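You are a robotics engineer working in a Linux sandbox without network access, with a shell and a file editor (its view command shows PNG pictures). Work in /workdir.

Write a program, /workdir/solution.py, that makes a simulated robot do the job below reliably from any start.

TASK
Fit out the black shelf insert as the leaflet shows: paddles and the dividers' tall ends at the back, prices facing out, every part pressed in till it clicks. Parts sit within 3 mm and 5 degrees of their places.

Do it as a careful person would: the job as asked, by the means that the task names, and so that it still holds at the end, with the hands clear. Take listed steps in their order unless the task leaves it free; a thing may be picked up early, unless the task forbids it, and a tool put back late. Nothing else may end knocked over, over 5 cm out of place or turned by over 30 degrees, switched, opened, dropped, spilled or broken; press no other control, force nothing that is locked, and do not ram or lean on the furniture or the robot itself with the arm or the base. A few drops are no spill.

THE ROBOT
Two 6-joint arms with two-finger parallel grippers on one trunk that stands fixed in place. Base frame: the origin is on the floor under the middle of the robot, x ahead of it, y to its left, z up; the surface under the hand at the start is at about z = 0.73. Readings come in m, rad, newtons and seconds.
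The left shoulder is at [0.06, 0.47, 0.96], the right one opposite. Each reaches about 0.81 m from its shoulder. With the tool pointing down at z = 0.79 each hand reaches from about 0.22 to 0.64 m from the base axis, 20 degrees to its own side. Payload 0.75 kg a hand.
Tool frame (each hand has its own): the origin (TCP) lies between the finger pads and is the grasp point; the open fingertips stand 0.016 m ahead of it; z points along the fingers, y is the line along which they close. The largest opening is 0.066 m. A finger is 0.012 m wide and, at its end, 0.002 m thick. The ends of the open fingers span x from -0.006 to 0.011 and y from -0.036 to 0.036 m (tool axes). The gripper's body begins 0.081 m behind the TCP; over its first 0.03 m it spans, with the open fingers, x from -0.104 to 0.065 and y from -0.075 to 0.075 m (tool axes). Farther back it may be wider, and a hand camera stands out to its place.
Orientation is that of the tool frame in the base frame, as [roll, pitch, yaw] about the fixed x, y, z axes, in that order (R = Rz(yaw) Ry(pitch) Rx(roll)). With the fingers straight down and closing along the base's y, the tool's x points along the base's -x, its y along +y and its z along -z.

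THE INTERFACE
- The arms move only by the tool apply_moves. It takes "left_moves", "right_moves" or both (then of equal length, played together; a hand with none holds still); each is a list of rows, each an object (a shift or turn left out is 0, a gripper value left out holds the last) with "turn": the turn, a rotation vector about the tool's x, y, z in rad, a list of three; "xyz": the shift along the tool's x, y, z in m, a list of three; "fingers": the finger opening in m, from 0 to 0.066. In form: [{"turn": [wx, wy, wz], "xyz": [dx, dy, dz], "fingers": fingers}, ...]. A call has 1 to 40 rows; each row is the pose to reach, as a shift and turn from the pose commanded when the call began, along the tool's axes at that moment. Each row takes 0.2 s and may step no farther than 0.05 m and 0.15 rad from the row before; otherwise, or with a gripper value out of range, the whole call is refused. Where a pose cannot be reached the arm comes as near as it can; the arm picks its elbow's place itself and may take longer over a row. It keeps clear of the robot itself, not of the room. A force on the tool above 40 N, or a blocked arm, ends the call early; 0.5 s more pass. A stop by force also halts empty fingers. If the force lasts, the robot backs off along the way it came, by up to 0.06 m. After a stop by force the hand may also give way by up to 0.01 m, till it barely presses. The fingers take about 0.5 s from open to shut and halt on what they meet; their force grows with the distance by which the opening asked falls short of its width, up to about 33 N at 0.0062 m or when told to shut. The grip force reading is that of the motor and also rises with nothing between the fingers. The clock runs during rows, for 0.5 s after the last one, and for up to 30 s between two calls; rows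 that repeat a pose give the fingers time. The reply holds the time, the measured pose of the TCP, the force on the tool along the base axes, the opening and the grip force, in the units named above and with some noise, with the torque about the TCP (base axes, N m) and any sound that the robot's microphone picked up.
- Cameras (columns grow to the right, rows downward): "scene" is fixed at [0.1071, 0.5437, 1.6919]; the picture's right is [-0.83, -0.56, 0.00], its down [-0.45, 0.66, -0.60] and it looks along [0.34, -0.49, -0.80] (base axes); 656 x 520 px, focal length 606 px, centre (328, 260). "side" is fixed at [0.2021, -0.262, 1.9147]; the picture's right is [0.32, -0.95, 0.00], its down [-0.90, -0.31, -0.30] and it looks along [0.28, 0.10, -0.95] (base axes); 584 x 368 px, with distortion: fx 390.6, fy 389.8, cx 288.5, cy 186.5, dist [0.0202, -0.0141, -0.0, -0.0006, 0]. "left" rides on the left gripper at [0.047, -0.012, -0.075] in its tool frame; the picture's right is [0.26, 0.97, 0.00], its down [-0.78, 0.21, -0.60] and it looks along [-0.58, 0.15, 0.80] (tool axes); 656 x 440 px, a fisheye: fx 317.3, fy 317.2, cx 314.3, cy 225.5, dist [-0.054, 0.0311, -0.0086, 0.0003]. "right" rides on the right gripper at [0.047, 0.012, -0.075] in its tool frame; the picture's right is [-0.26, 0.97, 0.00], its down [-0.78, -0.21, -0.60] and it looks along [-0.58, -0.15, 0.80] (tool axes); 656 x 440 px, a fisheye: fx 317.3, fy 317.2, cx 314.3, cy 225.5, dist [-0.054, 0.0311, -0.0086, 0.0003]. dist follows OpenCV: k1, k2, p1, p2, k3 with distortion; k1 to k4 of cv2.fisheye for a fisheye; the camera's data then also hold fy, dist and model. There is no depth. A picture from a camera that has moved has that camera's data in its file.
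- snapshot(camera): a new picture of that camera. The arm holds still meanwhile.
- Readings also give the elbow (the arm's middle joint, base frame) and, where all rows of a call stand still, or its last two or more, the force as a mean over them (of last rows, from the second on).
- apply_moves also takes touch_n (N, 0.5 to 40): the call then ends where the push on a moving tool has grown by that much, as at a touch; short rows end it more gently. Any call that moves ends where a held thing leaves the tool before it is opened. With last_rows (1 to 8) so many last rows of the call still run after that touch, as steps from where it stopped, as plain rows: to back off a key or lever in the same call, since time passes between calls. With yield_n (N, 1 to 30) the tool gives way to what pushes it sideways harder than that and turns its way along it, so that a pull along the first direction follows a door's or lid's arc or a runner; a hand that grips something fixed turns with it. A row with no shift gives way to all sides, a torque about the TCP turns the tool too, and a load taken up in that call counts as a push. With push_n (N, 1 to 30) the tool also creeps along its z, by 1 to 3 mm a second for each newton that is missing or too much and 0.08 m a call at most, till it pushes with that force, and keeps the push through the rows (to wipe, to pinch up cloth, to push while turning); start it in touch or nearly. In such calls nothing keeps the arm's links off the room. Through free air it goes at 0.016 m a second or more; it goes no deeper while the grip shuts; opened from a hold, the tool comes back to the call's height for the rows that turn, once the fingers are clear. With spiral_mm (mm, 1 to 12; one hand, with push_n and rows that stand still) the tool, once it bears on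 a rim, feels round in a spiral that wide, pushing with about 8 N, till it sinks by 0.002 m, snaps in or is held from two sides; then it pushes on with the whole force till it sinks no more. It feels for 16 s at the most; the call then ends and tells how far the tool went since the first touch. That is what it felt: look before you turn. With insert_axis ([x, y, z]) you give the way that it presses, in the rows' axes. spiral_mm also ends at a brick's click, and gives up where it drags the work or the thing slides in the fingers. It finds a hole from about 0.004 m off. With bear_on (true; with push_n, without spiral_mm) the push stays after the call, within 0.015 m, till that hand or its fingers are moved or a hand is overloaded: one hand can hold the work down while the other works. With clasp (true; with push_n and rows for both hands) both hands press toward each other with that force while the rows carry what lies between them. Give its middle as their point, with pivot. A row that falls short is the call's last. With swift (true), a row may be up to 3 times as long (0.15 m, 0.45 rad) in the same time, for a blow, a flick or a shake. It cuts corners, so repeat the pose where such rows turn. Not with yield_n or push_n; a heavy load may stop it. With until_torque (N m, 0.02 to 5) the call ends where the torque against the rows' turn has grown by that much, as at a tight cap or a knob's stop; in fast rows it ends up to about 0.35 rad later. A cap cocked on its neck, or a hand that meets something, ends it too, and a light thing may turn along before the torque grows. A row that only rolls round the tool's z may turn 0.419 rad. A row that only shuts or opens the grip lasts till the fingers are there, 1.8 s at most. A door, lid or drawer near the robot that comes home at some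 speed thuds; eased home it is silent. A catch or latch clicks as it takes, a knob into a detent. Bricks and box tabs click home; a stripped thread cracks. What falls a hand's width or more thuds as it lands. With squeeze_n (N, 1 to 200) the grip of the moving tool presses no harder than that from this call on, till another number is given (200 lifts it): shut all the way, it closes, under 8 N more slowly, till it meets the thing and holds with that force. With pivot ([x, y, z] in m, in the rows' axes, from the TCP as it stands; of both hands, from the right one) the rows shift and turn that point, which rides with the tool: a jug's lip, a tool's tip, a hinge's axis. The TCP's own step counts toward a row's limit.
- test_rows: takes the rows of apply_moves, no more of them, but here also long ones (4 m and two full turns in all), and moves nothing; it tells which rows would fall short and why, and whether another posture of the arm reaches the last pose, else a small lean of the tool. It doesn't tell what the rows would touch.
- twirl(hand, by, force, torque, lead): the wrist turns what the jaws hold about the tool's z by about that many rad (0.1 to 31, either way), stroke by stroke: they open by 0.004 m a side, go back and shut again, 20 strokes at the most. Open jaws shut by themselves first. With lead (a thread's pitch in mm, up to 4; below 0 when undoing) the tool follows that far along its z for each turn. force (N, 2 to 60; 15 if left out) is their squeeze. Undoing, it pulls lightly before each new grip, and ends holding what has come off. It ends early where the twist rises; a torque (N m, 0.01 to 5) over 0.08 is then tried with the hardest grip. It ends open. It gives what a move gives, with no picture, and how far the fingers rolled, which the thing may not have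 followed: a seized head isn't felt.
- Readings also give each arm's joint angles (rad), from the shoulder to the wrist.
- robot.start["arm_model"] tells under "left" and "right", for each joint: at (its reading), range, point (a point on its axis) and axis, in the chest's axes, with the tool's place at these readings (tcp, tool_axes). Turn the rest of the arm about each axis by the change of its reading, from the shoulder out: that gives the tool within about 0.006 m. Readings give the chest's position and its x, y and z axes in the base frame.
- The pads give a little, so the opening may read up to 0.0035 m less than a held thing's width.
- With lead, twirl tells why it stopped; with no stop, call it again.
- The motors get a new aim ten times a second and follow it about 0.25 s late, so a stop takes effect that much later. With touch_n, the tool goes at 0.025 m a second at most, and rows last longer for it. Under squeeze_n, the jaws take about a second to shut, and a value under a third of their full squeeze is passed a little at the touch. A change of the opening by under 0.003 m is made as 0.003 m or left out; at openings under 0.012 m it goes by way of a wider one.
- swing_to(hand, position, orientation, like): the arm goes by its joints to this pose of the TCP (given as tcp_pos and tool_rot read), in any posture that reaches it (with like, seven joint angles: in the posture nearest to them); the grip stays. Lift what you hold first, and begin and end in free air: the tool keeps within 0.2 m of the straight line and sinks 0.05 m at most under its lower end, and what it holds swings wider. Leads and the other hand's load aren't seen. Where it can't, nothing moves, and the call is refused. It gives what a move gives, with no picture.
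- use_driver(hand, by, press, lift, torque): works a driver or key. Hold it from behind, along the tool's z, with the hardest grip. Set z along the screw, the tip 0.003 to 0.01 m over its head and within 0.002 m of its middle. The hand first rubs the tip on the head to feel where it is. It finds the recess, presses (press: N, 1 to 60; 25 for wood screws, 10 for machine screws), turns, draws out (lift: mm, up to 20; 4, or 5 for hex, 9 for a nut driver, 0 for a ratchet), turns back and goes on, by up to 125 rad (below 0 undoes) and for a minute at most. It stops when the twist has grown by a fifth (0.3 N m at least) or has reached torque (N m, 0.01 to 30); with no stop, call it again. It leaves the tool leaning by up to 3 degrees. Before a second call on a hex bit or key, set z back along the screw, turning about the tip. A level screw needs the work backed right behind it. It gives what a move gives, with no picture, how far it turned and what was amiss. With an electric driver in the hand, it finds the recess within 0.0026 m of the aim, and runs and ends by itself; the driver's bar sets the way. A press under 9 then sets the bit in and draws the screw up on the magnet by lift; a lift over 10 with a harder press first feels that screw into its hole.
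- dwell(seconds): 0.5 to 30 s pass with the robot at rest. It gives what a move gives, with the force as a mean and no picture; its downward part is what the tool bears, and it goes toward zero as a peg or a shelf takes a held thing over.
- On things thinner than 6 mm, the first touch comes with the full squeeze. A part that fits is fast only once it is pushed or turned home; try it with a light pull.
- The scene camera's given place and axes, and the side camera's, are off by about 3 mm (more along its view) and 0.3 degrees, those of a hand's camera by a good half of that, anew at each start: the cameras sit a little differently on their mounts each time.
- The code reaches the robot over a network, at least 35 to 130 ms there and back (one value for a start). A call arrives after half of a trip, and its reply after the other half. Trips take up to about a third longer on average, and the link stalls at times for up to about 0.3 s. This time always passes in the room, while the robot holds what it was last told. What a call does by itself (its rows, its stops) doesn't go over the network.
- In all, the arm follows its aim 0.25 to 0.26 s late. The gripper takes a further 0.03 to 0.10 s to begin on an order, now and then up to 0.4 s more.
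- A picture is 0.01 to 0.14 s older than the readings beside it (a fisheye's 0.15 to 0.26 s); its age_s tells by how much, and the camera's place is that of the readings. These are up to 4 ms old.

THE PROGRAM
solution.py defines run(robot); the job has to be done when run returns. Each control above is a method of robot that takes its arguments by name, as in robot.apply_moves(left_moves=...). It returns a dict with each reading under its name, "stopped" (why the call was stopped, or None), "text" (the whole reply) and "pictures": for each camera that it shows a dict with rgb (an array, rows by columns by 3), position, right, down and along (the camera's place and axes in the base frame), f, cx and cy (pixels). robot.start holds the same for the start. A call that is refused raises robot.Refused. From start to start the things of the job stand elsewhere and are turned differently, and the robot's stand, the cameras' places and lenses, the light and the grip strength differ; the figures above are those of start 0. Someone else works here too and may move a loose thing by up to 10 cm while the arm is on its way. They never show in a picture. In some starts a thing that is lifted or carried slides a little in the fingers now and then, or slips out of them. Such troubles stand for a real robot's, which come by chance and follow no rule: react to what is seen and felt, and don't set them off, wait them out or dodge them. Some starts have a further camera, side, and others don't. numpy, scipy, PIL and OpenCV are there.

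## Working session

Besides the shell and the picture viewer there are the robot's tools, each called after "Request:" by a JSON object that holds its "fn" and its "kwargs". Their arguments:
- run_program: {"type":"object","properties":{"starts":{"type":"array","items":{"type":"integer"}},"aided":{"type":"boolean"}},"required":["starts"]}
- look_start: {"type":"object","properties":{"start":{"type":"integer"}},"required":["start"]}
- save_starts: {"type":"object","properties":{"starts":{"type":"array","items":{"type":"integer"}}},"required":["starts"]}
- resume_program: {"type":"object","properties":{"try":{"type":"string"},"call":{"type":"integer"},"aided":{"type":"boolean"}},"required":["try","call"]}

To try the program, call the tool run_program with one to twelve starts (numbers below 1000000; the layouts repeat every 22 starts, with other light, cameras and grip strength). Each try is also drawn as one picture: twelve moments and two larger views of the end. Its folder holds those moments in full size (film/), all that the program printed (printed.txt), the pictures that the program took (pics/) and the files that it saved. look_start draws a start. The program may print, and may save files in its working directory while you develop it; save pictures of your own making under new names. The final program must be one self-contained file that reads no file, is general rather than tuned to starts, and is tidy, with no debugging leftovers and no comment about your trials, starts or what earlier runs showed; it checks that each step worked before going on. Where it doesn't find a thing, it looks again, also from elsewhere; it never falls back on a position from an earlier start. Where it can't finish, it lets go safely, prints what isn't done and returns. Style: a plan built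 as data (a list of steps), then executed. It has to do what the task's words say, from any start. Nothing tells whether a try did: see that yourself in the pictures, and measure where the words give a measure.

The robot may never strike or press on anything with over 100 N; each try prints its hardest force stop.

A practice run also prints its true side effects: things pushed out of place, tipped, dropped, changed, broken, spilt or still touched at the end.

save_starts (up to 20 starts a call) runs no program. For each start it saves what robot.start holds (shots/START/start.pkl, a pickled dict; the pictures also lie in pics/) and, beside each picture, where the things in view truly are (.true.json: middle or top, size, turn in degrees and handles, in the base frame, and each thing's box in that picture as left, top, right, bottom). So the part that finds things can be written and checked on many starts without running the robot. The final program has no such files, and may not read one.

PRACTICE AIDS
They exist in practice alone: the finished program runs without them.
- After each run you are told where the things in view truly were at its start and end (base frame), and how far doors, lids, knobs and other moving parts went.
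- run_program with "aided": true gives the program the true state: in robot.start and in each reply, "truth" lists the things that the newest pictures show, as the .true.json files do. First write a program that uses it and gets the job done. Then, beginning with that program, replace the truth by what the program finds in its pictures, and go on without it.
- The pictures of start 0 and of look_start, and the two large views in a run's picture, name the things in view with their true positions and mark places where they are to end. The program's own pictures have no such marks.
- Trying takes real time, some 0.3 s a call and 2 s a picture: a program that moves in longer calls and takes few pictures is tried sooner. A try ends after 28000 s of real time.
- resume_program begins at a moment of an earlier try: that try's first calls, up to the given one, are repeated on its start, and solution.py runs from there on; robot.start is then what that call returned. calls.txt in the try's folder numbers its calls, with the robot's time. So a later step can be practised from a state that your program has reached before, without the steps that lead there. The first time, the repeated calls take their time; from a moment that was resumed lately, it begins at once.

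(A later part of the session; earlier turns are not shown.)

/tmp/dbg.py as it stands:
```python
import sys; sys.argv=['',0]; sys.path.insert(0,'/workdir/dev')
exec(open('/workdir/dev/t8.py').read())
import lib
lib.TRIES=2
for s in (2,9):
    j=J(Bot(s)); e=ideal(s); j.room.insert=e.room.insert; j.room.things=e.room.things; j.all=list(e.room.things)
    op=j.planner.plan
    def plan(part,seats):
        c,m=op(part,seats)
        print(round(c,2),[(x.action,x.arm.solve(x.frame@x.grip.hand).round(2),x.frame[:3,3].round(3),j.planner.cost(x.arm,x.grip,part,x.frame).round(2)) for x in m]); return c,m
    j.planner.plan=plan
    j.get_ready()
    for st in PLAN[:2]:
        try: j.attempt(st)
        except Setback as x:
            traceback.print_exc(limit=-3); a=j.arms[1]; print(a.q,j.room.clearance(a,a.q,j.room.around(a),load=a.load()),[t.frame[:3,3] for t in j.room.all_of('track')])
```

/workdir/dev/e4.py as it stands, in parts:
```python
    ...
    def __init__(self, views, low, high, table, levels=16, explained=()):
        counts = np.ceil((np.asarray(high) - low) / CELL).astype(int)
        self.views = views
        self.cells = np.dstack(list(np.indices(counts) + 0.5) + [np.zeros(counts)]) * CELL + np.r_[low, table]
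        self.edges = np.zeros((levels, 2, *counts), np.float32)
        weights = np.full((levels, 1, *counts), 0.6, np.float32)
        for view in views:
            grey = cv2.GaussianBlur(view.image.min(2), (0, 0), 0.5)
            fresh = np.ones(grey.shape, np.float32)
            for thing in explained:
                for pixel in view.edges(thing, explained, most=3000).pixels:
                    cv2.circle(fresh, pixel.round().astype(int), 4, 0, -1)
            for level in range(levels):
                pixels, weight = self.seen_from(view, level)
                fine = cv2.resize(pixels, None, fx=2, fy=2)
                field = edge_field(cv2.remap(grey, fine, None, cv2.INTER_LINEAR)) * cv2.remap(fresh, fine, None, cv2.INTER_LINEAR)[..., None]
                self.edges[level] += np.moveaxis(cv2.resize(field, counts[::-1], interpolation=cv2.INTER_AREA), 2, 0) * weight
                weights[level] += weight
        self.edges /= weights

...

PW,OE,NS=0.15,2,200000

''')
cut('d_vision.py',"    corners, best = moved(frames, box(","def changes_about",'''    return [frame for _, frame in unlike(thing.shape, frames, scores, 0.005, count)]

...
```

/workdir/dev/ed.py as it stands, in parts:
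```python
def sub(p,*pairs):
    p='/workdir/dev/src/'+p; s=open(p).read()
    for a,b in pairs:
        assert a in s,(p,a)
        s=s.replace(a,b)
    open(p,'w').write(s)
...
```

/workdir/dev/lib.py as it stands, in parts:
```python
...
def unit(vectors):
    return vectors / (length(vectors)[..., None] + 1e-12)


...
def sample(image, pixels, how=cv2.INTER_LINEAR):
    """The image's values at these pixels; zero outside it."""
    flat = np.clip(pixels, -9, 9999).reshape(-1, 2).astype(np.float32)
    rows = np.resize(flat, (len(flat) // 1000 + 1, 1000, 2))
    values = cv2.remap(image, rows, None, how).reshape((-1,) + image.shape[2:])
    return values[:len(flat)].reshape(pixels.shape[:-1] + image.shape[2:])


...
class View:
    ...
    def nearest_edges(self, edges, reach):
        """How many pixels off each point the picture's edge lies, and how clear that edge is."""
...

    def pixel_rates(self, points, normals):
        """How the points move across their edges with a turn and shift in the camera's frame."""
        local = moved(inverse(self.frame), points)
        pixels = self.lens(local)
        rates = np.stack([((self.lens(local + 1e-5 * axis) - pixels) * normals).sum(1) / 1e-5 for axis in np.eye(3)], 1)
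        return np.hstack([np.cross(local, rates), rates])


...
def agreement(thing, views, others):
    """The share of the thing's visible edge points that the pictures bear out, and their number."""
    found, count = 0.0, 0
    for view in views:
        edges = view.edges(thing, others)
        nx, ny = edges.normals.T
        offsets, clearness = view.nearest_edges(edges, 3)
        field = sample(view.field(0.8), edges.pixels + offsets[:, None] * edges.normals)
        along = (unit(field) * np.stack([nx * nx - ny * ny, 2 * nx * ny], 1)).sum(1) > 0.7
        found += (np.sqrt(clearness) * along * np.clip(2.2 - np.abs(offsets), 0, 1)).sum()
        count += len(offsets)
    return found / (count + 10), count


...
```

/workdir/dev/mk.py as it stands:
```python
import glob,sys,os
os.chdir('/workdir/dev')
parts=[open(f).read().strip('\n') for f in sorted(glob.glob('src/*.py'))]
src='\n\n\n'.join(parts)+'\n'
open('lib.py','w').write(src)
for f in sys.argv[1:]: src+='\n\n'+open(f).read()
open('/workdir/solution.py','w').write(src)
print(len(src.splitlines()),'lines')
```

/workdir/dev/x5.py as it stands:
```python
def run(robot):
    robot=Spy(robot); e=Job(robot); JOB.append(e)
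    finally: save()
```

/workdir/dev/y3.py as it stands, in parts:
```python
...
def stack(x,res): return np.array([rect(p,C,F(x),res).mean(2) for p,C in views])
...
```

```bash
cd /workdir/dev/src; cat j_fit.py k_job.py; cat ../t22.py ../t21.py ../xdrop.py ../x9.py ../x5.py ../dbg.py
```

```text
# ---------------------------------------------------------------- pressing in

PRESS_FORCES = (14, 22, 29, 35)
HOVER = 0.012
STRETCH = 0.0009  # how much farther out the soft arm gets as it lets a part down
PROUD = 0.0018  # how high a part stands in its seat until it clicks
SEATED_DOUBT = [0.02, 0.02, 0.02, 0.0015, 0.0015, 0.0015]

# Where shut fingertips may bear on a part that stands or lies, each with the axis of the narrow edge there, if any.
TOPS = {'track': [((-10, 0, 6), None), ((10, 0, 6), None)], 'divider': [((0, 0, 60), X), ((-15, 0, 60), X)],
        'stop': [((0, 0, 51), Y)], 'tag': [((0, 0, 38), Y)]}
FLANKS = {'track': [((44, 0, 26), Z), ((-40, 0, 3), X)], 'divider': [((0, 0, 25), None), ((-35, 0, 22), None), ((40, 0, 25), None)],
          'stop': [((0, 0, 22), None)], 'tag': [((0, 0, 19), None)]}


def seat_miss(part, seat):
    """How far the part's foot is beside its seat, and how high above it, at its worst corner."""
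    foot = part.shape.corners[part.shape.corners[:, Z] < 1e-6]
    offsets = moved(inverse(seat) @ part.frame, foot) - foot
    return np.abs(offsets[:, :2]).max(), offsets[:, Z].max()


class Fitter(Hands):
    """The moves at the insert, and those made with shut fingertips."""

    def pinned_views(self, arms):
        views = [self.snap(arm, 1.5 * CAMERA_DOUBT) for arm in arms]
        for view in views:
            pin(view, self.room.insert, self.room.things)
        return views

    def fit(self, part, move):
        """Lowers the held part into its seat and presses it till it clicks, through the grip or else with the fingertips."""
        arm, seat, watcher = move.arm, move.frame, self.room.other(move.arm)
        self.bring_over(arm, seat)
        self.visit(watcher, outline(Thing(part.kind, shift(HOVER * UP) @ seat)), 0.19, self.pinned_views([arm]))
        self.measure_held(arm, self.pinned_views([watcher, arm]))
        self.listen()
        for _ in range(4):
            self.lower(arm, seat)
            tips_clear = moved(inverse(seat) @ arm.tool(), hand_skin(arm.gap))[:, Z].min() > 0.007
            central = length(moved(inverse(arm.held.place), PAD)[:2]) < 0.032
            if seat_miss(part, seat)[1] < 0.0045 and tips_clear and central:
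                self.press(arm, PRESS_FORCES[:2])
            if self.clicked():
                break
            self.measure_held(arm, self.pinned_views([watcher, arm]))
            beside, above = seat_miss(part, seat)
            trace('down', beside, above)
            if beside < 0.002 and above < 0.0048:
                break
            arm.slide(shift(0.012 * UP) @ arm.tool(), 0.03)
        else:
            raise Setback(f'the {part.kind} does not go into its seat')
        self.let_go(arm, NARROW_SPREAD)
        self.check_seat(part, seat, self.pinned_views([watcher, arm]))

    def listen(self):
        for arm in self.arms:
            arm.clicked = False

    def clicked(self):
        """Whether there was a click since the listening began."""
        return any(arm.clicked for arm in self.arms)

    def lower(self, arm, seat):
        """Lines the held part up just over the ribs, and lets it down."""
        part, bias = arm.held.part, np.zeros(3)

        def tool(height):
            return shift(height * UP + bias) @ seat @ inverse(arm.held.place)

        for attempt in range(4):
            arm.slide(tool(HOVER + 0.01))
            arm.slide(tool(HOVER - 0.002), 0.03)
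            if attempt == 0:
                self.measure_held(arm, self.pinned_views([self.room.other(arm), arm]))
            trace('hover', seat_miss(part, seat), (part.frame - seat)[:3, 3])
            if seat_miss(part, seat)[0] < 0.0011:
                break
            bias = bias - 0.4 * (attempt > 0) * (part.frame - seat)[:3, 3] * [1, 1, 0]
        bias = bias + STRETCH * unit((arm.base - seat)[:3, 3] * [1, 1, 0])
        for depth in (0.003, 0.006):
            arm.slide(tool(-depth), 0.02, free=False)
            trace('lowered', seat_miss(part, seat), (part.frame - seat)[:3, 3])
            if seat_miss(part, seat)[1] < 0.004:
                break
            bias = bias - 0.6 * (part.frame - seat)[:3, 3] * [1, 1, 0]

    def press(self, arm, forces):
        """Presses ever harder till there is a click or the arm's force limit is met, then lets up."""
        with contextlib.suppress(Setback):
            for force in forces:
                if not self.clicked():
                    arm.press(force)
                    trace('press %d' % force, arm)
        arm.relax()

    def check_seat(self, part, seat, views):
        """Notes the part as seated if it has clicked and the pictures show it in its place."""
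        clicked = self.clicked()
        before = part.frame = shift((not clicked) * PROUD * UP) @ seat
        shares = fit_in_views(part, views, self.room.things, seat, SEATED_DOUBT,
                              changes_about(seat, yaw=(4 * DEG, DEG), x=(0.006, 0.0015), y=(0.006, 0.0015), z=(0.006, 0.003)))
        trace('seat', part, views, before, self.room.things, shares)
        beside, above = seat_miss(part, seat)
        if not (shares > 0.3).any() and not clicked:
            raise Lost(part)
        part.seated = clicked and beside < 0.003 and above < 0.004
        if part.seated:
            part.frame = seat

    def touches(self, part, ways):
        """Arms and tool poses, best first, whose shut fingertips bear on the part and can move along these shifts."""
        room, found = self.room, []
        turns = np.array([rot(Z, azimuth * DEG) @ rot(X, lean * DEG) @ rot(Y, tip * DEG) @ DOWN
                          for azimuth in range(0, 360, 10) for lean in range(-48, 49, 8) for tip in range(-48, 49, 12)])
        for rank, (point, edge) in enumerate((TOPS if part.frame[Z, Z] > 0.7 else FLANKS)[part.kind]):
            above = moved(part.frame, np.array(point) * MM) + 0.1 * UP
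            top = above - part.cast(above, -UP[None])[0][0] * UP
            usable = turns if edge is None else turns[(np.abs(turns[:, Z, X]) < 0.1) & (np.abs(turns[:, :, X] @ part.frame[:3, edge]) < 0.8)]
            tips = hand_skin(0)[hand_skin(0)[:, Z] > FINGERTIP[Z] - 1e-4] @ np.swapaxes(usable, 1, 2)
            low = tips[..., Z] < tips[..., Z].min(1, keepdims=True) + 1e-4
            tools = pose(usable, top - (tips * low[..., None]).sum(1) / low.sum(1)[:, None])
            for arm in self.arms:
                qs = arm.solve(shift(np.array(ways))[:, None] @ tools)
                costs = strain(joint_room(qs).min(0) - 0.02) + 2 * (1 + tools[:, Z, Z]) + 0.4 * rank
                costs += self.planner.grudge(arm, tools)
                found += [(costs[i], arm, tools[i], qs[:, i]) for i in np.nonzero(np.isfinite(costs))[0]]
        others = [thing for thing in room.things if thing is not part]
        for _, arm, tool, qs in sorted(found, key=lambda option: option[0])[:300]:
            if (room.clearance(arm, qs, others, 0.0).min() > 0.002
                    and room.clearance(arm, arm.solve(shift(0.004 * UP) @ tool), [part], 0.0)[0] > 0.001):
                yield arm, tool

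    def bring_fingertips(self, part, ways):
        """Brings a hand's shut fingertips over the part; returns the arm and the tool's pose on the part."""
        for arm, tool in itertools.islice(self.touches(part, ways), 3):
            self.park(self.room.other(arm))
            if self.travel(arm, arm.solve(shift(0.03 * UP) @ tool), 0.0):
                return arm, inverse(part.frame) @ tool
        raise Setback(f'no fingertip reaches the {part.kind}')

    def press_home(self, part, seat):
        """Presses a part that stands in its seat with the shut fingertips."""
        part.frame = seat
        arm, hand = self.bring_fingertips(part, [0.03 * UP, 0.002 * UP])
        watcher = self.room.other(arm)
        with self.planner.trying(arm, seat @ hand):
            self.visit(watcher, outline(part), 0.19)
            self.check_seat(part, seat, self.pinned_views([watcher]))
            if seat_miss(part, seat)[0] > 0.0035:
                raise Setback(f'the {part.kind} is not in its seat')
            arm.slide(shift(0.012 * UP) @ seat @ hand)
            arm.slide(shift(-0.002 * UP) @ seat @ hand, 0.02, free=False)
            trace('poke', arm, seat @ hand)
            self.press(arm, PRESS_FORCES)
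            arm.slide(shift(0.03 * UP) @ arm.tool(), 0.04)
            self.check_seat(part, seat, self.pinned_views([watcher]))
            if not part.seated:
                raise Setback(f'the {part.kind} has not clicked in')

    def drag(self, part):
        """Draws a part that no grip reaches toward the nearer shoulder and into the open, with the fingertips on top."""
        room = self.room
        others = [thing for thing in room.things if thing is not part]

        def gaps(way):
            points = outline(part) + np.linspace(0, 1, 6)[:, None, None] * way + 0.004 * UP
            inside = (points[..., :2] - room.insert.frame[:2, 3] - TABLE_EDGES[:, None, None]) * np.array([1, -1])[:, None, None, None]
            return np.min([thing.distance(points, 0.08).min(1) for thing in others] + [inside.min((0, 2, 3)) - 0.02], 0)

        def cost(way):
            reach = min(length((part.middle + way - arm.base[:3, 3])[:2]) for arm in self.arms)
            return 20 * max(reach - 0.55, 0) + 1.5 * np.exp(-gaps(way)[-1] / 0.03)

        ways = [rot(Z, turn * DEG)[:, X] * far for turn in range(0, 360, 20) for far in (0.04, 0.08)]
        ways = [way for way in ways if gaps(way).min() > min(gaps(way)[0], 0.005) - 0.002]
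        for way in sorted(ways, key=cost)[:8]:
            path = [0.03 * UP, 0 * UP, way / 2, way, way + 0.03 * UP]
            if next(self.touches(part, path), None):
                arm, hand = self.bring_fingertips(part, path)
                tool = shift(-0.008 * UP) @ part.frame @ hand
                arm.slide(tool, 0.03, free=False)
                arm.slide(shift(way) @ tool, 0.03, free=False)
                trace('drag', arm, shift(way) @ tool)
                arm.slide(shift(0.04 * UP) @ arm.tool(), 0.04)
                part.frame = shift(way) @ part.frame
                return
        raise Setback(f'the {part.kind} lies out of reach')
# ---------------------------------------------------------------- the job

TRIES = 16


class Job(Fitter):
    """The steps of the plan. Each may be run again from whatever state a failed try has left."""

    def __init__(self, robot):
        super().__init__(robot)
        self.tag_colours = {}
        self.losses = self.presses = self.fumbles = 0  # counted within a step

    def find_parts(self):
        """Looks over the table, up to three times while something is missing."""
        for _ in range(3):
            self.first_views += self.take_stock(earlier=self.first_views)
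            if not self.missing():
                break

    def read_leaflet(self):
        """Reads the tags' colours; where that fails, looks at the leaflet from elsewhere for the next try."""
        room = self.room
        points = moved(room.insert.frame, box((0.15, 0.2), np.arange(-0.2, 0.21, 0.04), (0.03, 0.09)))
        for leaflet in room.all_of('leaflet'):
            order = read_tag_order(leaflet, best_views(leaflet, self.first_views, room.things, 5), room.things)
            if order:
                self.tag_colours, self.first_views = dict(zip(LANES, order)), []
                return
            room.things.remove(leaflet)
        with self.wary():
            self.first_views = [view for arm in self.arms for view in self.survey(arm, points, 0.25, 4)]
        self.note_leaflet(self.first_views)
        raise Setback('the leaflet cannot be read')

    def candidates(self, kind, lane):
        colour = self.tag_colours[lane] if kind == 'tag' else None
        parts = [part for part in self.room.all_of(kind) if not part.seated and part.colour == colour]
        return [part for part in parts if self.room.holder(part)] or parts

    def install(self, kind, x, y):
        """Brings a part of this kind to its seat, which is given in mm in the insert's frame, and presses it in."""
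        turns = (0, np.pi) if kind == 'stop' else (0,)
        seats = [self.room.insert.frame @ pose(rot(Z, turn), [x * MM, y * MM, 0]) for turn in turns]
        if not self.candidates(kind, y):
            self.take_stock()
        parts = self.candidates(kind, y)
        if not parts:
            raise Setback(f'no {kind} is to be seen')
        for part, seat in itertools.product(parts, seats):
            if self.presses < 3 and not self.room.holder(part) and np.less(seat_miss(part, seat), (0.003, 0.005)).all():
                self.presses += 1
                return self.press_home(part, seat)
        (cost, moves), part = min(((self.planner.plan(part, seats), part) for part in parts), key=lambda option: option[0][0])
        trace('plan', kind, y, cost, [(m.action, m.arm.name, round(m.grip.width * 1e3)) for m in moves])
        self.presses = 0
        if not moves:
            holder = self.room.holder(part)
            self.put_away(holder) if holder else self.drag(part)
            raise Lost(part)
        for move in moves:
            trace('move', move.action)
            with self.planner.trying(move.arm, move.frame @ move.grip.hand):
                getattr(self, move.action)(part, move)
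        if not part.seated:
            self.press_home(part, moves[-1].frame)

    def clear_hands(self):
        for arm in self.arms:
            if arm.held:
                self.put_away(arm)
            self.park(arm)

    def recover(self, setback):
        """Frees the hands from what they touch, and looks for a part that has gone astray."""
        room = self.room
        lost = setback.part if isinstance(setback, Lost) and not room.holder(setback.part) else None
        for arm in self.arms:
            if arm.held:
                arm.grip(0)
                if not arm.grasps(arm.held.grip.width):
                    lost, arm.held = arm.held.part, None
        for arm in self.arms:
            if room.insert and room.clearance(arm, arm.q, room.around(arm), load=arm.load())[0] < 0.01:
                if not arm.held:
                    arm.grip(opening(arm.gap, 0.008))
                self.step_clear(arm)
            if arm.astray:
                arm.swing(arm.q)
        holder = next((arm for arm in self.arms if arm.held), None)
        self.fumbles = (self.fumbles + 1) * bool(holder)
        if self.fumbles > 3:
            lost = holder.held.part
            self.put_away(holder)
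            self.fumbles = 0
        if lost in room.things:
            missing, self.losses = self.missing(), self.losses + 1
            try:
                for arm in self.arms:
                    self.park(arm)
            finally:
                room.things.remove(lost)
            if self.losses % 4:
                self.take_stock(lost.middle, 0.17)
            if self.missing() > missing:
                self.take_stock()

    def persist(self, step):
        """Tries a step again and again, recovering in between; tells whether it worked."""
        self.planner.failures, setback = [], None
        self.losses = self.presses = self.fumbles = 0
        self.listen()
        for _ in range(TRIES):
            try:
                if setback:
                    self.recover(setback)
                step.action(self, *step.arguments)
                return True
            except (Setback, self.robot.Refused) as trouble:
                print(f'Setback: {trouble}')
                setback = trouble
        return False


Step = namedtuple('Step', 'name action arguments', defaults=[()])

# The leaflet's order of kinds; within a kind, the seats that are hardest to reach come first.
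SEATS = ([('track', 0, y) for y in (0, -70, 70)] + [('divider', 0, y) for y in (35, 105, -35, -105)]
         + [('stop', STOP_ROW, y) for y in (70, 0, -70)] + [('tag', TAG_ROW, y) for y in (-70, 0, 70)])
PLAN = [Step('find the insert and calibrate the arms on it', Job.calibrate),
        Step('find the parts', Job.find_parts),
        Step('read the leaflet', Job.read_leaflet),
        *[Step(f'fit the {kind} {y} mm left of the middle', Job.install, (kind, x, y)) for kind, x, y in SEATS],
        Step('draw the hands back', Job.clear_hands)]


def carry_out(job, plan):
    """Runs the steps in their order and returns those that are not done; the last one is run in any case."""
    for i, step in enumerate(plan):
        if not job.persist(step):
            return plan[i:-1] + ([] if job.room.insert is None or job.persist(plan[-1]) else plan[-1:])
    return []


def run(robot):
    left = carry_out(Job(robot), PLAN)
    for step in left:
        print(f'Not done: {step.name}')
    if not left:
        print('All parts have clicked into their seats.')
from t21 import *
import lib,os
lib.PW,lib.OE,lib.NS=eval(os.environ.get('P','.15,2,200000'))
C=cases(); ims=[]; FOUND={}
fix=np.array([-.0045,.0095,-.001])
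for i in map(int,sys.argv[1:]):
    x=C[i]; vs=[unpack2(v) for v in x['views']]; T=things(x); c=x['centre']; kind=x['kind']
    if x.get('truth'):
        T=[t for t in T if not t.loose or any(length(t.middle-q['centre'])<.022 for q in x['truth']) or length((t.middle-c)[:2])>.2 or t.middle[1]<-.2]
    known=[t for t in T if t.kind!='brackets']
    t0=time.time(); sw=Sweep(vs,c[:2]-.2,c[:2]+.2,T[0].frame[2,3]-.022,25,T); t1=time.time()
    G=sw.tumbled_guesses(kind,[x['colour']] if x['colour'] else PAINTS[kind],T,np.random.default_rng(0),16); t2=time.time(); R=[]
    for score,fr in G:
        t=Thing(kind,fr); near=best_views(t,vs,known,4)
        if not near: continue
        t.frame,=search(t,near,known,changes_about(level_at(t),yaw=(6*DEG,2*DEG),x=(.004,.002),y=(.004,.002),z=(.004,.002)),.001)
        align(t,near,known,level_at(t),TUMBLED_DOUBT,reaches=(5,4,3,3,2,2)); sh,seen=agreement(t,near,known)
        R.append((sh+score,sh,score,seen,painted_right(t,near,known),t,near))
    R.sort(key=lambda r:-r[0]); t=R[0][5]
    tr=sorted([(round(1e3*length(q['centre']+fix-t.middle)),q['tilt']) for q in x.get('truth') or [dict(name='stop',centre=[.449,-.017,.749],tilt=0)] if kind in q['name']])
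    print(i,kind,'%.0f %.0f %.0f s'%(t1-t0,t2-t1,time.time()-t2),t.middle,round(np.degrees(np.arccos(t.frame[2,2]))),tr[:1],[('%.2f %.2f %d'%r[1:4])+'x'*(not r[4]) for r in R[:6]],flush=True)
    for v in R[0][6][:2]: ims.append(u.label(crop(v,[t],345,known,1.5),str(i)))
u.save('a' if int(sys.argv[1])==0 else 'b',u.grid(ims,4))
from t14 import *
def cases():
    out=[]
    for run in ('023_start63','024_start63'):
        for x in log(run):
            if x['tag']=='drop': out.append(x)
    x=log('021_start63')[106]; x.update(kind='stop',colour=None,centre=np.array([.497,-.01,.775])); out.append(x)
    return out
def things(x):
    T=[]
    for k,f,c,s in x['things']: t=Thing(k,f); t.colour,t.seated=c,s; T.append(t)
    return T
if __name__=='__main__':
    ims=[]
    for i,x in enumerate(cases()):
        vs=[unpack2(v) for v in x['views']]; t=Thing(x['kind'],shift(x['centre']*[1,1,0]+.75*UP)@shift(-SHAPES[x['kind']].middle))
        for v in best_views(t,vs,things(x),2):
            im=u.gam(v.rgb,.7); c=v.project(t.middle); X0=int(np.clip(c[0]-115,0,im.shape[1]-230)); Y0=int(np.clip(c[1]-115,0,im.shape[0]-230)); ims.append(u.label(im[Y0:Y0+230,X0:X0+230].copy(),f"{i} {x['kind']} {len(vs)}"))
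    u.save('a',u.grid(ims,6))
def grab(e,part,name=None):
    P=e.planner; fr=P.grounded(part)
    c=[(P.cost(a,g,part,fr)+g.cost,i,a,g) for i,(a,g) in enumerate(itertools.product(e.arms,grips(part.kind))) if name in(None,a.name[0])]
    _,_,a,g=min(c)
    try: e.take(part,Move('take',a,part.frame,g))
    except Setback as s: print('take:',s)
    return a
def drop(e,a,xy,rng,tilt=.5,height=.03):
    part=a.held.part; mid=shift(part.shape.middle); best=None
    for k in range(400):
        R=Rotation.from_rotvec(rng.normal(size=3)*[tilt,tilt,.6]).as_matrix()@part.frame[:3,:3]
        for z in np.arange(.75,.92,.005):
            fr=pose(R,[*xy,z])@inverse(mid); q=a.solve(fr@inverse(a.held.place))
            if joint_room(q)>.03 and e.room.clearance(a,q,e.room.around(a),gap=OPEN,load=a.load())[0]>.012: 
                if best is None or z<best[0]: best=z,q
                break
        if best and k>12: break
    e.travel(a,best[1]); held,a.held=a.held,None; a.grip(OPEN); a.slide(shift(.04*UP)@a.tool(),.04); e.room.things.remove(part); e.park(a)
    return part
def record(e,part):
    views=e.look_over(part.middle,.17); tr=e.robot.snapshot(camera='scene').get('truth')
    print('  #%d'%len(LOG),'drop',part.kind,part.middle,[(t['name'],t['centre'],t['tilt']) for t in tr or [] if length((t['centre']-part.middle)[:2])<.1 and part.kind in t['name']])
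    LOG.append(dict(tag='drop',kind=part.kind,colour=part.colour,centre=part.middle,truth=tr,things=[(t.kind,t.frame,t.colour,t.seated) for t in e.room.things],views=[pack(v) for v in views],call=SPY[0].n))
def wake(robot,run,call):
    e=Job(robot); revive(e,run,call)
    for b in e.arms: b.take(robot.start); b.aim=b.aim_for(b.q); b.astray=True
    return e
def run(robot):
    robot=Spy(robot); e=wake(robot,'021_start63',140); l,r=e.arms; rng=np.random.default_rng(2)
    for a in e.arms: a.swing(e.room.home(a))
    def do(kind,near,xy,tilt):
        for k in range(3):
            p=min(e.room.all_of(kind),key=lambda t:length(t.middle[:2]-near)); a=grab(e,p)
            if a.held: return record(e,drop(e,a,xy,rng,tilt=tilt))
            e.recover(Lost(p))
    do('track',(.35,-.13),(.56,-.15),.3)
    do('divider',(.55,.31),(.62,.21),.4)
    do('divider',(.57,.45),(.42,.34),.3)
    do('divider',(.62,.15),(.56,.115),.4)
    do('stop',(.4,-.36),(.46,-.03),.4)
    do('track',(.56,-.27),(.58,-.0),.4)
def run(robot):
    robot=Spy(robot); e=Job(robot); JOB.append(e)
    finally: save()
import pickle,time,base64,re
np.set_printoptions(precision=3,suppress=True,linewidth=200)
def pack(v): return dict({k:x for k,x in v.__dict__.items() if k not in('image','fields','rgb','sight')},jpg=cv2.imencode('.png',v.rgb)[1],sightmm=cv2.imencode('.png',v.sight)[1])
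def mm(x): return (np.asarray(x)*1e3).round(1)
class Log:
    n=0; f=None
    def __len__(s): return s.n
    def append(s,x):
        s.f=s.f or open('log.pkl','wb'); pickle.dump(x,s.f); s.f.flush(); s.n+=1
LOG=Log(); SPY=[]
import builtins
TRACE=[]
def print(*a,**k):
    if not TRACE: TRACE.append(open('trace.txt','w'))
    builtins.print(*a,**k,file=TRACE[0],flush=True)
    if LOUD or str(a[0]).startswith(('LEFT','Not done')): builtins.print(*a,**k)
LOUD=False
class Spy:
    def __init__(s,r): s.r=r; s.start=r.start; s.Refused=r.Refused; s.n=0; s.loud=False; s.clock=0; SPY.append(s)
    def __getattr__(s,k):
        def f(**a):
            rep=getattr(s.r,k)(**a); s.n+=1; s.clock=rep.get('clock',s.clock)
            extra=[l for l in rep['text'].splitlines() if not re.match(r'(left_|right_|clock|chest|\w+ joints allow)',l)]
            if k!='snapshot' and (s.loud or rep.get('stopped') or 'sound' in rep['text']): print('   >',s.n,k,extra,[x for x in rep if not re.match('left|right|chest|clock|text|pictures|stopped|truth',x)])
            return rep
        return f
def show(arm,tag,want=None):
    print(tag,arm.name[0],'gap',mm(arm.gap),'F',arm.force,('pos',mm(arm.tool()[:3,3])) if want is None else 'err %s %s'%(mm(arm.tool()[:3,3]-want[:3,3]),mm(to_twist(inverse(want)@arm.tool())[:3])))
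def trace(tag,*a):
    if tag=='guesses': return
    if isinstance(a[0],Arm): show(a[0],' '+tag,*a[1:])
    elif isinstance(a[0],Thing):
        part,views,before,others,shares=a
        print('  #%d'%len(LOG),tag,part.kind,mm(to_twist(inverse(before)@part.frame)),shares.round(2))
        LOG.append(dict(tag=tag,kind=part.kind,frame=part.frame,before=before,views=[pack(v) for v in views],others=[(t.kind,t.frame) for t in others if t is not part and t.kind in SHAPES],call=SPY[0].n))
    elif tag=='stock':
        print('  #%d'%len(LOG),tag,' '.join('%s%s(%.3f,%.3f,%.3f t%d)'%(t.colour or '',t.kind[:3],*t.middle,np.degrees(np.arccos(min(t.frame[2,2],1)))) for t in a[0][2:] if not t.seated))
        LOG.append(dict(tag=tag,things=[(t.kind,t.frame,t.colour,t.seated) for t in a[0]],views=[pack(v) for v in a[1]],call=SPY[0].n))
    elif tag in('plan','move'):
        if tag=='plan': a=[a[0],a[1],'%.1f'%a[2],''.join({'take':n[0].upper()+str(w),'put':'_','hold_out':'^','take_over':n[0].upper()+str(w),'fit':'.'}[m] for m,n,w in a[3]) or 'DRAG']
        print('==' if tag=='plan' else '-',*a,'call',SPY[0].n,'t',SPY[0].clock,'cpu %d'%time.process_time())
        if tag=='plan' and JOB: checkpoint()
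    else: print(' ',tag,*[mm(x) for x in a])
JOB=[]; CHECK={}
def checkpoint():
    e=JOB[0]; T=e.room.things
    CHECK[SPY[0].n]=pickle.dumps(dict(things=[(t.kind,t.frame,t.colour,t.seated) for t in T],tags=e.tag_colours,
        arms=[dict({k:v for k,v in a.__dict__.items() if k not in('robot','lag','held')},lag=a.lag.__dict__,held=a.held and (T.index(a.held.part),tuple(a.held.grip),a.held.place)) for a in e.arms]))
def save():
    if JOB: pickle.dump(dict(check=CHECK,lenses=[{k:v for k,v in l.__dict__.items() if k not in('image','fields')} for l in JOB[0].lenses.values()]),open('check.pkl','wb'))
def revive(e,run,call):
    C=pickle.load(open(f'/workdir/runs/{run}/check.pkl','rb')); d=pickle.loads(C['check'][call]); T=[]
    for k,f,c,s in d['things']: t=Thing(k,f); t.colour,t.seated=c,s; T.append(t)
    e.room.things=T; e.room.insert=T[0]; e.tag_colours=d['tags']
    for a,k,l in zip(e.arms,d['arms'],C['lenses']):
        a.lag.__dict__.update(k.pop('lag')); h=k.pop('held'); a.__dict__.update(k); a.held=h and Held(T[h[0]],Grip(*h[1]),h[2])
        v=View.__new__(View); v.__dict__.update(l); v.sight=v.sight if v.sight.dtype==np.uint16 else np.uint16(np.round(v.sight*1e3)); e.lenses[a]=v
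```

```bash
cd /workdir/dev; nproc; free -m; sed -n 15,32p src/e_find.py; cat t14.py; python3 mk.py dbg.py x5.py; export OMP_NUM_THREADS=1; python3 t21.py
```

```text
2
               total        used        free      shared  buff/cache   available
Mem:            3984         361        3445          13         419        3623
Swap:              0           0           0


def balanced(view, points):
    """The view's red, green and blue at these points, as shares of its white."""
    bright = view.rgb[view.sight == FREE_SIGHT][::7].astype(np.float32)
    white = np.median(bright[bright.min(1) >= np.percentile(bright.min(1), 70)], 0)
    return (sample(view.rgb, view.project(points)) / white).astype(np.float32)


def colours(view, points):
    """The index in COLOURS of what the view shows at these points."""
    rgb = balanced(view, points)
    hue, saturation, value = cv2.cvtColor(rgb.reshape(-1, 1, 3), cv2.COLOR_RGB2HSV).reshape(-1, 3).T
    tint = np.array([2, 3, 4, 5, 6, 2])[np.digitize(hue, [15, 39, 75, 175, 290])]
    plain = (saturation < 0.3) | (saturation * value < 0.08)
    return np.where(plain, value < 0.42, tint).reshape(points.shape[:-1])


from fake import *
import sys,resource
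exec(open('dbg.py').read().split('class Log')[0]); src=open('dbg.py').read(); exec(src[src.index('def revive'):])
def job(run,call=None):
    C=pickle.load(open(f'/workdir/runs/{run}/check.pkl','rb'))['check']
    e=Job(Ideal(1)); revive(e,run,call or min(C)); return e
def seats(e,kind,x,y): return [e.room.insert.frame @ pose(rot(Z, t), [x * MM, y * MM, 0]) for t in ((0,np.pi) if kind=='stop' else (0,))]
if __name__=='__main__':
    e=job('017_start28'); P=e.planner; print(e.room.insert.frame, [(a.offset,a.base[:3,3]) for a in e.arms])
    holds=list(itertools.product(e.room.arms, grips('track')))
    for part in e.room.all_of('track'):
        fr=P.grounded(part); print(part.middle, fr[:3,:3].round(2).tolist())
        first=np.array([P.cost(a,g,part,fr) for a,g in holds]); print('first',np.isfinite(first).sum(),first.min())
        for y in (0,-70,70):
            last=np.array([P.cost(a,g,part,seats(e,'track',0,y)[0],spread=NARROW_SPREAD,reserve=.05) for a,g in holds]); print(y,'last',np.isfinite(last).sum(),last.min(),[(holds[i][0].name[0],round(holds[i][1].width*1e3),round(last[i],1)) for i in np.argsort(last)[:6]])
        t=time.time(); print(P.plan(part,seats(e,'track',0,0))[0],time.time()-t, resource.getrusage(0).ru_maxrss/1e3)
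2319 lines
```

View /workdir/view/a.png

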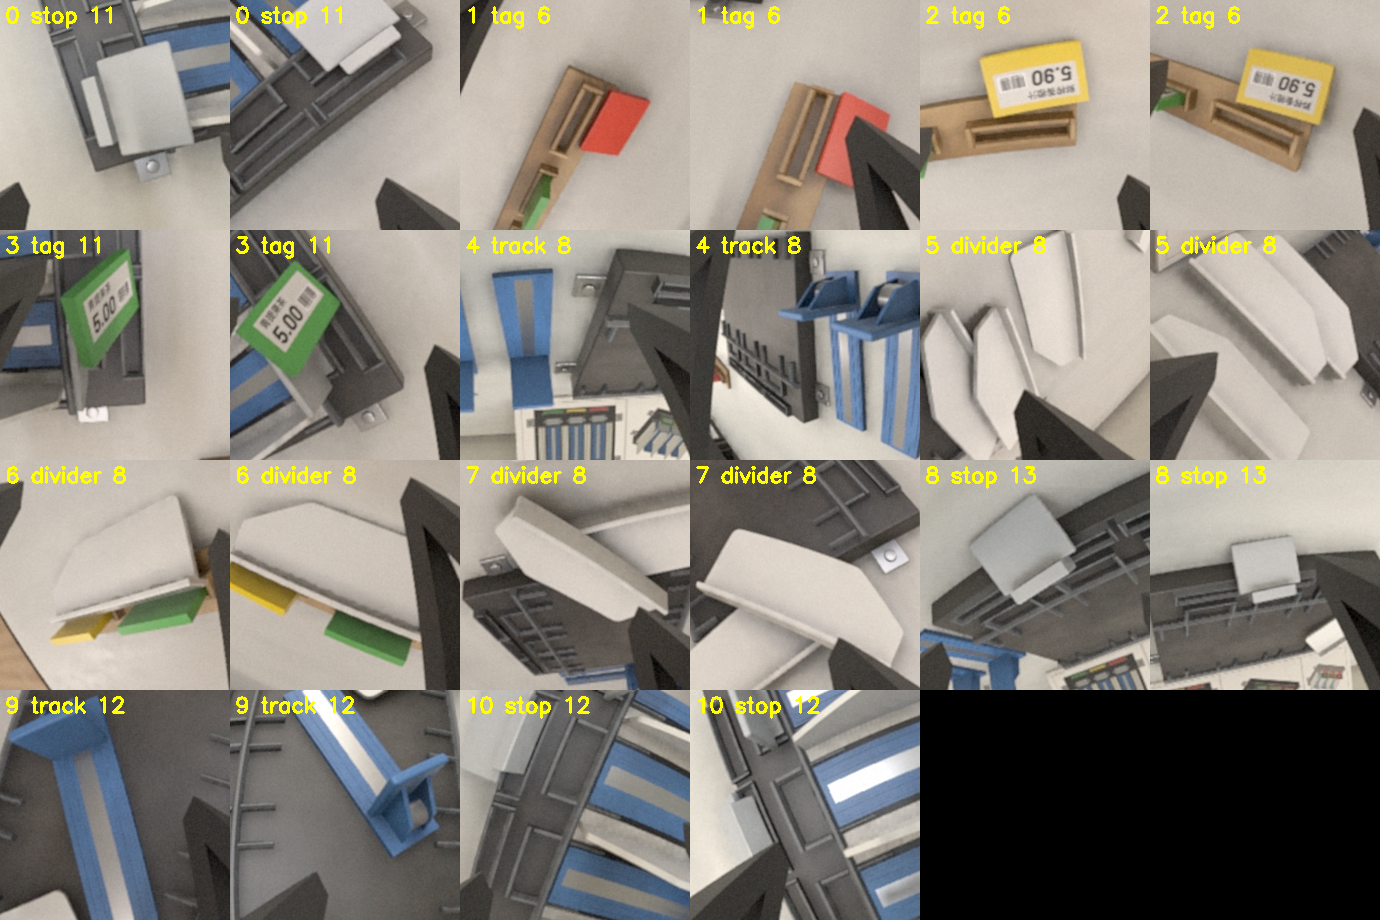

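```bash
cd /workdir/dev; cat ed.py; cat > e.tmp.py <<'EOF'
from ed import *
sub('d_vision','''    def pixel_rates(self, points, normals):''','''    def support(self, edges):
        """For each point, how well the picture bears its edge out, from 0 to 1."""
        nx, ny = edges.normals.T
        offsets, clearness = self.nearest_edges(edges, 3)
        field = sample(self.field(0.8), edges.pixels + offsets[:, None] * edges.normals)
        along = (unit(field) * np.stack([nx * nx - ny * ny, 2 * nx * ny], 1)).sum(1) > 0.7
        return np.sqrt(clearness) * along * np.clip(2.2 - np.abs(offsets), 0, 1)

    def pixel_rates(self, points, normals):''')
sub('d_vision','''    found, count = 0.0, 0
    for view in views:
        edges = view.edges(thing, others)
        nx, ny = edges.normals.T
        offsets, clearness = view.nearest_edges(edges, 3)
        field = sample(view.field(0.8), edges.pixels + offsets[:, None] * edges.normals)
        along = (unit(field) * np.stack([nx * nx - ny * ny, 2 * nx * ny], 1)).sum(1) > 0.7
        found += (np.sqrt(clearness) * along * np.clip(2.2 - np.abs(offsets), 0, 1)).sum()
        count += len(offsets)
    return found / (count + 10), count
''','''    support = np.concatenate([[]] + [view.support(view.edges(thing, others)) for view in views])
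    return support.sum() / (len(support) + 10), len(support)
''')
sub('e_find','''                for pixel in view.edges(thing, explained, most=3000).pixels:
                    cv2.circle(fresh, pixel.round().astype(int), 4, 0, -1)
''','''                edges = view.edges(thing, explained, most=3000)
                for pixel in edges.pixels[view.support(edges) > 0.4]:
                    cv2.circle(fresh, pixel.round().astype(int), RAD, 0, -1)
''')
sub('e_find','PW,OE,NS=0.15,2,200000','PW,OE,NS,RAD=0.15,2,200000,4')
EOF
python3 e.tmp.py; python3 mk.py dbg.py x5.py; sed -i "s/lib.PW,lib.OE,lib.NS=eval(os.environ.get('P','.15,2,200000'))/lib.PW,lib.OE,lib.NS,lib.RAD=eval(os.environ.get('P','.15,2,200000,4'))/" t22.py; export OMP_NUM_THREADS=1; (P='.15,2,200000,4' python3 t22.py 0 3 > o1.txt 2>&1 & P='.15,2,200000,4' python3 t22.py 8 10 > o2.txt 2>&1; wait); cat o1.txt o2.txt
```

```text
def sub(p,*pairs):
    p='/workdir/dev/src/'+p; s=open(p).read()
    for a,b in pairs:
        assert a in s,(p,a)
        s=s.replace(a,b)
    open(p,'w').write(s)
def cut(p,a,b,new):
    p='/workdir/dev/src/'+p; s=open(p).read(); i=s.index(a); j=s.index(b,i) if b else len(s); open(p,'w').write(s[:i]+new+s[j:])
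2319 lines
0 stop 2 6 4 s [0.54  0.052 0.791] 8 [(47, 0)] ['0.39 0.06 651x', '0.38 0.06 210', '0.32 0.06 579x', '0.32 0.06 280', '0.31 0.06 211', '0.30 0.06 563x']
3 tag 2 5 3 s [0.463 0.037 0.821] 106 [(40, 74)] ['0.32 0.00 426x', '0.28 0.01 558', '0.28 0.00 570x', '0.27 0.00 374x', '0.23 0.00 385', '0.21 0.00 481x']
8 stop 2 7 4 s [0.59  0.091 0.765] 99 [(189, 139)] ['0.46 0.08 623', '0.46 0.08 622', '0.35 0.07 555x', '0.35 0.07 751', '0.33 0.07 498x', '0.33 0.07 611']
10 stop 2 7 5 s [ 0.438 -0.008  0.745] 58 [(7, 0)] ['0.39 0.06 664', '0.36 0.05 414', '0.34 0.05 693x', '0.34 0.05 637', '0.32 0.05 650x', '0.32 0.05 681']Traceback (most recent call last):
  File "/workdir/dev/e.tmp.py", line 2, in <module>
    sub('d_vision','''    def pixel_rates(self, points, normals):''','''    def support(self, edges):
    ~~~^^^^^^^^^^^^^^^^^^^^^^^^^^^^^^^^^^^^^^^^^^^^^^^^^^^^^^^^^^^^^^^^^^^^^^^^^^^^^^^^^^^^^^^^^^^^^^
            """For each point, how well the picture bears its edge out, from 0 to 1."""
            ^^^^^^^^^^^^^^^^^^^^^^^^^^^^^^^^^^^^^^^^^^^^^^^^^^^^^^^^^^^^^^^^^^^^^^^^^^^
    ...<5 lines>...
    
    
        def pixel_rates(self, points, normals):''')
        ^^^^^^^^^^^^^^^^^^^^^^^^^^^^^^^^^^^^^^^^^^^
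  File "/workdir/dev/ed.py", line 2, in sub
    p='/workdir/dev/src/'+p; s=open(p).read()
                               ~~~~^^^
FileNotFoundError: [Errno 2] No such file or directory: '/workdir/dev/src/d_vision'
```

```bash
cd /workdir/dev; cat > ed.py <<'EOF'
def _p(p): return '/workdir/dev/src/'+p+('' if p.endswith('.py') else '.py')
def sub(p,*pairs):
    if isinstance(pairs[0],str): pairs=[pairs]
    p=_p(p); s=open(p).read()
    for a,b in pairs:
        assert a in s,(p,a)
        s=s.replace(a,b)
    open(p,'w').write(s)
def cut(p,a,b,new):
    p=_p(p); s=open(p).read(); i=s.index(a); j=s.index(b,i) if b else len(s); open(p,'w').write(s[:i]+new+s[j:])
EOF
python3 e.tmp.py; python3 mk.py dbg.py x5.py; export OMP_NUM_THREADS=1; (P='.15,2,200000,4' python3 t22.py 0 3 > o1.txt 2>&1 & P='.15,2,200000,4' python3 t22.py 8 10 > o2.txt 2>&1; wait); cat o1.txt o2.txt;  (P='.15,2,200000,0' python3 t22.py 0 3 > o1.txt 2>&1 & P='.15,2,200000,0' python3 t22.py 8 10 > o2.txt 2>&1; wait); cat o1.txt o2.txt
```

```text
2320 lines
0 stop 2 6 3 s [ 0.497 -0.097  0.774] 64 [(4, 63)] ['0.73 0.12 646', '0.47 0.10 649', '0.46 0.10 650', '0.40 0.10 665', '0.41 0.08 649', '0.38 0.07 210']
3 tag 2 5 3 s [0.48  0.038 0.783] 73 [(2, 74)] ['0.86 0.02 609', '0.46 0.01 546', '0.37 0.00 396x', '0.27 0.00 518', '0.27 0.01 445x', '0.27 0.01 577x']
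8 stop 2 7 4 s [0.589 0.092 0.766] 100 [(188, 139)] ['0.47 0.09 629', '0.46 0.10 622', '0.46 0.10 622', '0.38 0.07 514x', '0.38 0.07 753', '0.36 0.08 509x']
10 stop 2 7 4 s [ 0.443 -0.008  0.751] 138 [(4, 0)] ['0.46 0.06 627', '0.44 0.05 473x', '0.43 0.06 627', '0.42 0.07 683', '0.36 0.06 675', '0.35 0.05 639']
0 stop 2 5 4 s [ 0.496 -0.097  0.774] 64 [(4, 63)] ['0.73 0.15 695', '0.52 0.10 441x', '0.48 0.10 523x', '0.48 0.10 546', '0.48 0.10 533x', '0.39 0.10 573']
3 tag 3 5 2 s [0.48  0.038 0.783] 73 [(2, 74)] ['0.86 0.04 609', '0.72 0.03 594', '0.62 0.03 582', '0.51 0.01 531', '0.43 -0.03 466x', '0.39 -0.01 567x']
8 stop 2 6 5 s [ 0.449 -0.032  0.75 ] 139 [(3, 139)] ['0.61 0.09 720', '0.60 0.10 720', '0.42 0.12 707', '0.45 0.07 717x', '0.41 0.08 701', '0.38 0.07 713']
10 stop 3 7 4 s [ 0.558 -0.043  0.781] 9 [(123, 0)] ['0.64 0.09 537', '0.55 0.09 661', '0.49 0.08 591x', '0.48 0.09 645', '0.47 0.09 714', '0.47 0.08 677']
```

```bash
cd /workdir/dev; export OMP_NUM_THREADS=1; for P in '.15,2,200000,2' '.15,1,200000,3' '.3,2,200000,3'; do echo $P; (P=$P python3 t22.py 0 1 2 3 4 > o1.txt 2>&1 & P=$P python3 t22.py 5 6 7 8 9 10 > o2.txt 2>&1; wait); cat o1.txt o2.txt | cut -c1-170; done
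```

```text
.15,2,200000,2
0 stop 3 6 5 s [ 0.496 -0.097  0.774] 64 [(4, 63)] ['0.72 0.14 695', '0.73 0.12 695', '0.48 0.11 651', '0.43 0.14 659', '0.47 0.07 551', '0.47 0.07 608']
1 tag 1 4 0 s [0.357 0.217 0.737] 74 [(3, 107)] ['0.82 0.19 624', '0.82 0.18 624']
2 tag 1 4 0 s [0.363 0.413 0.737] 74 [(6, 76)] ['0.85 0.22 499', '0.85 0.22 499']
3 tag 2 6 4 s [0.48  0.038 0.783] 73 [(2, 74)] ['0.86 0.04 609', '0.86 0.04 609', '0.86 0.04 609', '0.86 0.04 608', '0.86 0.03 609', '0.86 0.03 608']
4 track 2 5 3 s [ 0.559 -0.19   0.758] 1 [(6, 0)] ['0.81 0.13 874', '0.81 0.12 874', '0.78 0.12 868', '0.81 0.09 874', '0.63 0.09 907', '0.55 0.10 882']
5 divider 2 6 3 s [0.644 0.168 0.746] 71 [(2, 72)] ['0.75 0.19 848', '0.76 0.17 848', '0.72 0.20 856', '0.72 0.20 856', '0.73 0.17 856', '0.61 0.17 831']
6 divider 2 6 3 s [0.427 0.352 0.744] 117 [(5, 117)] ['0.86 0.15 692', '0.86 0.15 691', '0.66 0.16 747', '0.65 0.14 706', '0.65 0.14 704', '0.65 0.13 701']
7 divider 2 5 3 s [0.565 0.128 0.758] 98 [(1, 98)] ['0.80 0.21 862', '0.62 0.16 884', '0.60 0.14 885', '0.58 0.14 885', '0.53 0.12 866', '0.45 0.14 894']
8 stop 3 7 4 s [0.59  0.092 0.765] 99 [(189, 139)] ['0.47 0.11 624', '0.45 0.10 625', '0.40 0.08 517x', '0.38 0.08 706', '0.35 0.09 749', '0.35 0.08 722']
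9 track 2 6 5 s [ 0.556 -0.19   0.757] 0 [(6, 0)] ['0.78 0.07 991', '0.75 0.10 1058', '0.74 0.08 1058', '0.72 0.06 987', '0.52 0.07 1172', '0.39 0.06 989']
10 stop 3 7 5 s [ 0.445 -0.008  0.75 ] 138 [(2, 0)] ['0.52 0.07 673', '0.47 0.06 607x', '0.42 0.06 579x', '0.38 0.06 542x', '0.37 0.06 651x', '0.35 0.06 671x']
.15,1,200000,3
0 stop 2 6 4 s [ 0.496 -0.097  0.774] 64 [(4, 63)] ['0.73 0.12 695', '0.75 0.10 638', '0.63 0.11 701', '0.60 0.11 708', '0.49 0.13 664', '0.48 0.09 640']
1 tag 1 4 0 s [0.357 0.217 0.737] 74 [(3, 107)] ['0.82 0.18 624', '0.82 0.18 624']
2 tag 1 4 0 s [0.363 0.413 0.737] 74 [(6, 76)] ['0.84 0.22 499', '0.85 0.21 499']
3 tag 2 6 3 s [0.48  0.038 0.783] 107 [(2, 74)] ['0.86 0.03 608', '0.86 0.03 608', '0.86 0.03 609', '0.86 0.03 608', '0.36 0.01 550x', '0.29 0.01 570']
4 track 2 6 3 s [ 0.56  -0.19   0.758] 1 [(6, 0)] ['0.81 0.13 874', '0.78 0.12 868', '0.63 0.12 885', '0.63 0.09 907', '0.50 0.09 892', '0.48 0.08 856']
5 divider 2 6 4 s [0.644 0.168 0.746] 71 [(2, 72)] ['0.75 0.19 848', '0.73 0.19 856', '0.72 0.17 856', '0.72 0.17 856', '0.64 0.16 847', '0.61 0.18 831']
6 divider 2 6 3 s [0.427 0.352 0.743] 117 [(5, 117)] ['0.86 0.13 692', '0.66 0.13 718', '0.64 0.12 701', '0.61 0.13 788', '0.57 0.15 785', '0.58 0.13 743']
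7 divider 1 6 3 s [0.565 0.128 0.758] 98 [(1, 98)] ['0.80 0.20 862', '0.80 0.18 862', '0.80 0.15 862', '0.80 0.15 861', '0.74 0.19 862', '0.62 0.16 884']
8 stop 3 7 3 s [0.59  0.092 0.765] 99 [(189, 139)] ['0.46 0.11 622', '0.41 0.09 640', '0.43 0.07 644', '0.38 0.08 491x', '0.38 0.07 781', '0.39 0.07 613']
9 track 2 7 5 s [ 0.556 -0.19   0.757] 0 [(6, 0)] ['0.78 0.07 991', '0.74 0.09 1057', '0.74 0.08 1058', '0.73 0.07 1050', '0.52 0.07 1171', '0.36 0.06 1003']
10 stop 2 6 5 s [ 0.445 -0.008  0.75 ] 139 [(2, 0)] ['0.52 0.07 627', '0.43 0.06 627', '0.33 0.05 704x', '0.33 0.05 555', '0.31 0.05 648x', '0.31 0.05 658']
.3,2,200000,3
0 stop 2 6 4 s [ 0.496 -0.097  0.774] 63 [(4, 63)] ['0.77 0.10 636', '0.58 0.10 707', '0.47 0.10 651', '0.43 0.13 660', '0.43 0.11 623', '0.41 0.10 641']
1 tag 1 4 1 s [0.357 0.217 0.737] 74 [(3, 107)] ['0.82 0.17 624', '0.81 0.16 624', '0.81 0.15 624', '0.66 0.16 624']
2 tag 1 4 1 s [0.363 0.413 0.737] 74 [(6, 76)] ['0.85 0.20 499', '0.84 0.19 498', '0.85 0.18 498']
3 tag 2 5 4 s [0.48  0.038 0.783] 107 [(2, 74)] ['0.86 0.01 608', '0.69 0.02 568', '0.35 0.00 454x', '0.25 0.00 545x', '0.25 0.00 535x', '0.23 -0.00 528x']
4 track 2 5 3 s [ 0.559 -0.19   0.758] 1 [(6, 0)] ['0.82 0.11 874', '0.78 0.09 868', '0.78 0.09 868', '0.71 0.10 875', '0.64 0.06 907', '0.48 0.07 950']
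5 divider 2 6 4 s [0.644 0.168 0.746] 71 [(2, 72)] ['0.76 0.17 848', '0.72 0.20 856', '0.66 0.19 857', '0.63 0.16 846', '0.56 0.19 858', '0.56 0.19 854']
6 divider 2 6 3 s [0.427 0.352 0.744] 117 [(5, 117)] ['0.86 0.14 692', '0.86 0.14 692', '0.86 0.13 692', '0.67 0.12 707', '0.61 0.12 724', '0.61 0.12 796']
7 divider 2 5 3 s [0.565 0.128 0.758] 98 [(1, 98)] ['0.80 0.20 862', '0.66 0.18 868', '0.62 0.16 884', '0.59 0.13 884', '0.51 0.14 883', '0.41 0.12 930']
8 stop 2 6 3 s [0.59  0.092 0.765] 99 [(189, 139)] ['0.46 0.11 623', '0.43 0.07 641', '0.40 0.09 760', '0.40 0.07 770', '0.37 0.07 783', '0.37 0.07 771']
9 track 2 7 4 s [ 0.556 -0.19   0.757] 0 [(6, 0)] ['0.78 0.07 991', '0.78 0.06 991', '0.74 0.07 1058', '0.75 0.06 1057', '0.62 0.06 977', '0.57 0.05 962']
10 stop 3 6 4 s [ 0.445 -0.008  0.751] 148 [(3, 0)] ['0.46 0.06 638', '0.43 0.06 675', '0.42 0.05 692', '0.33 0.06 398', '0.33 0.05 506', '0.33 0.05 454x']
```

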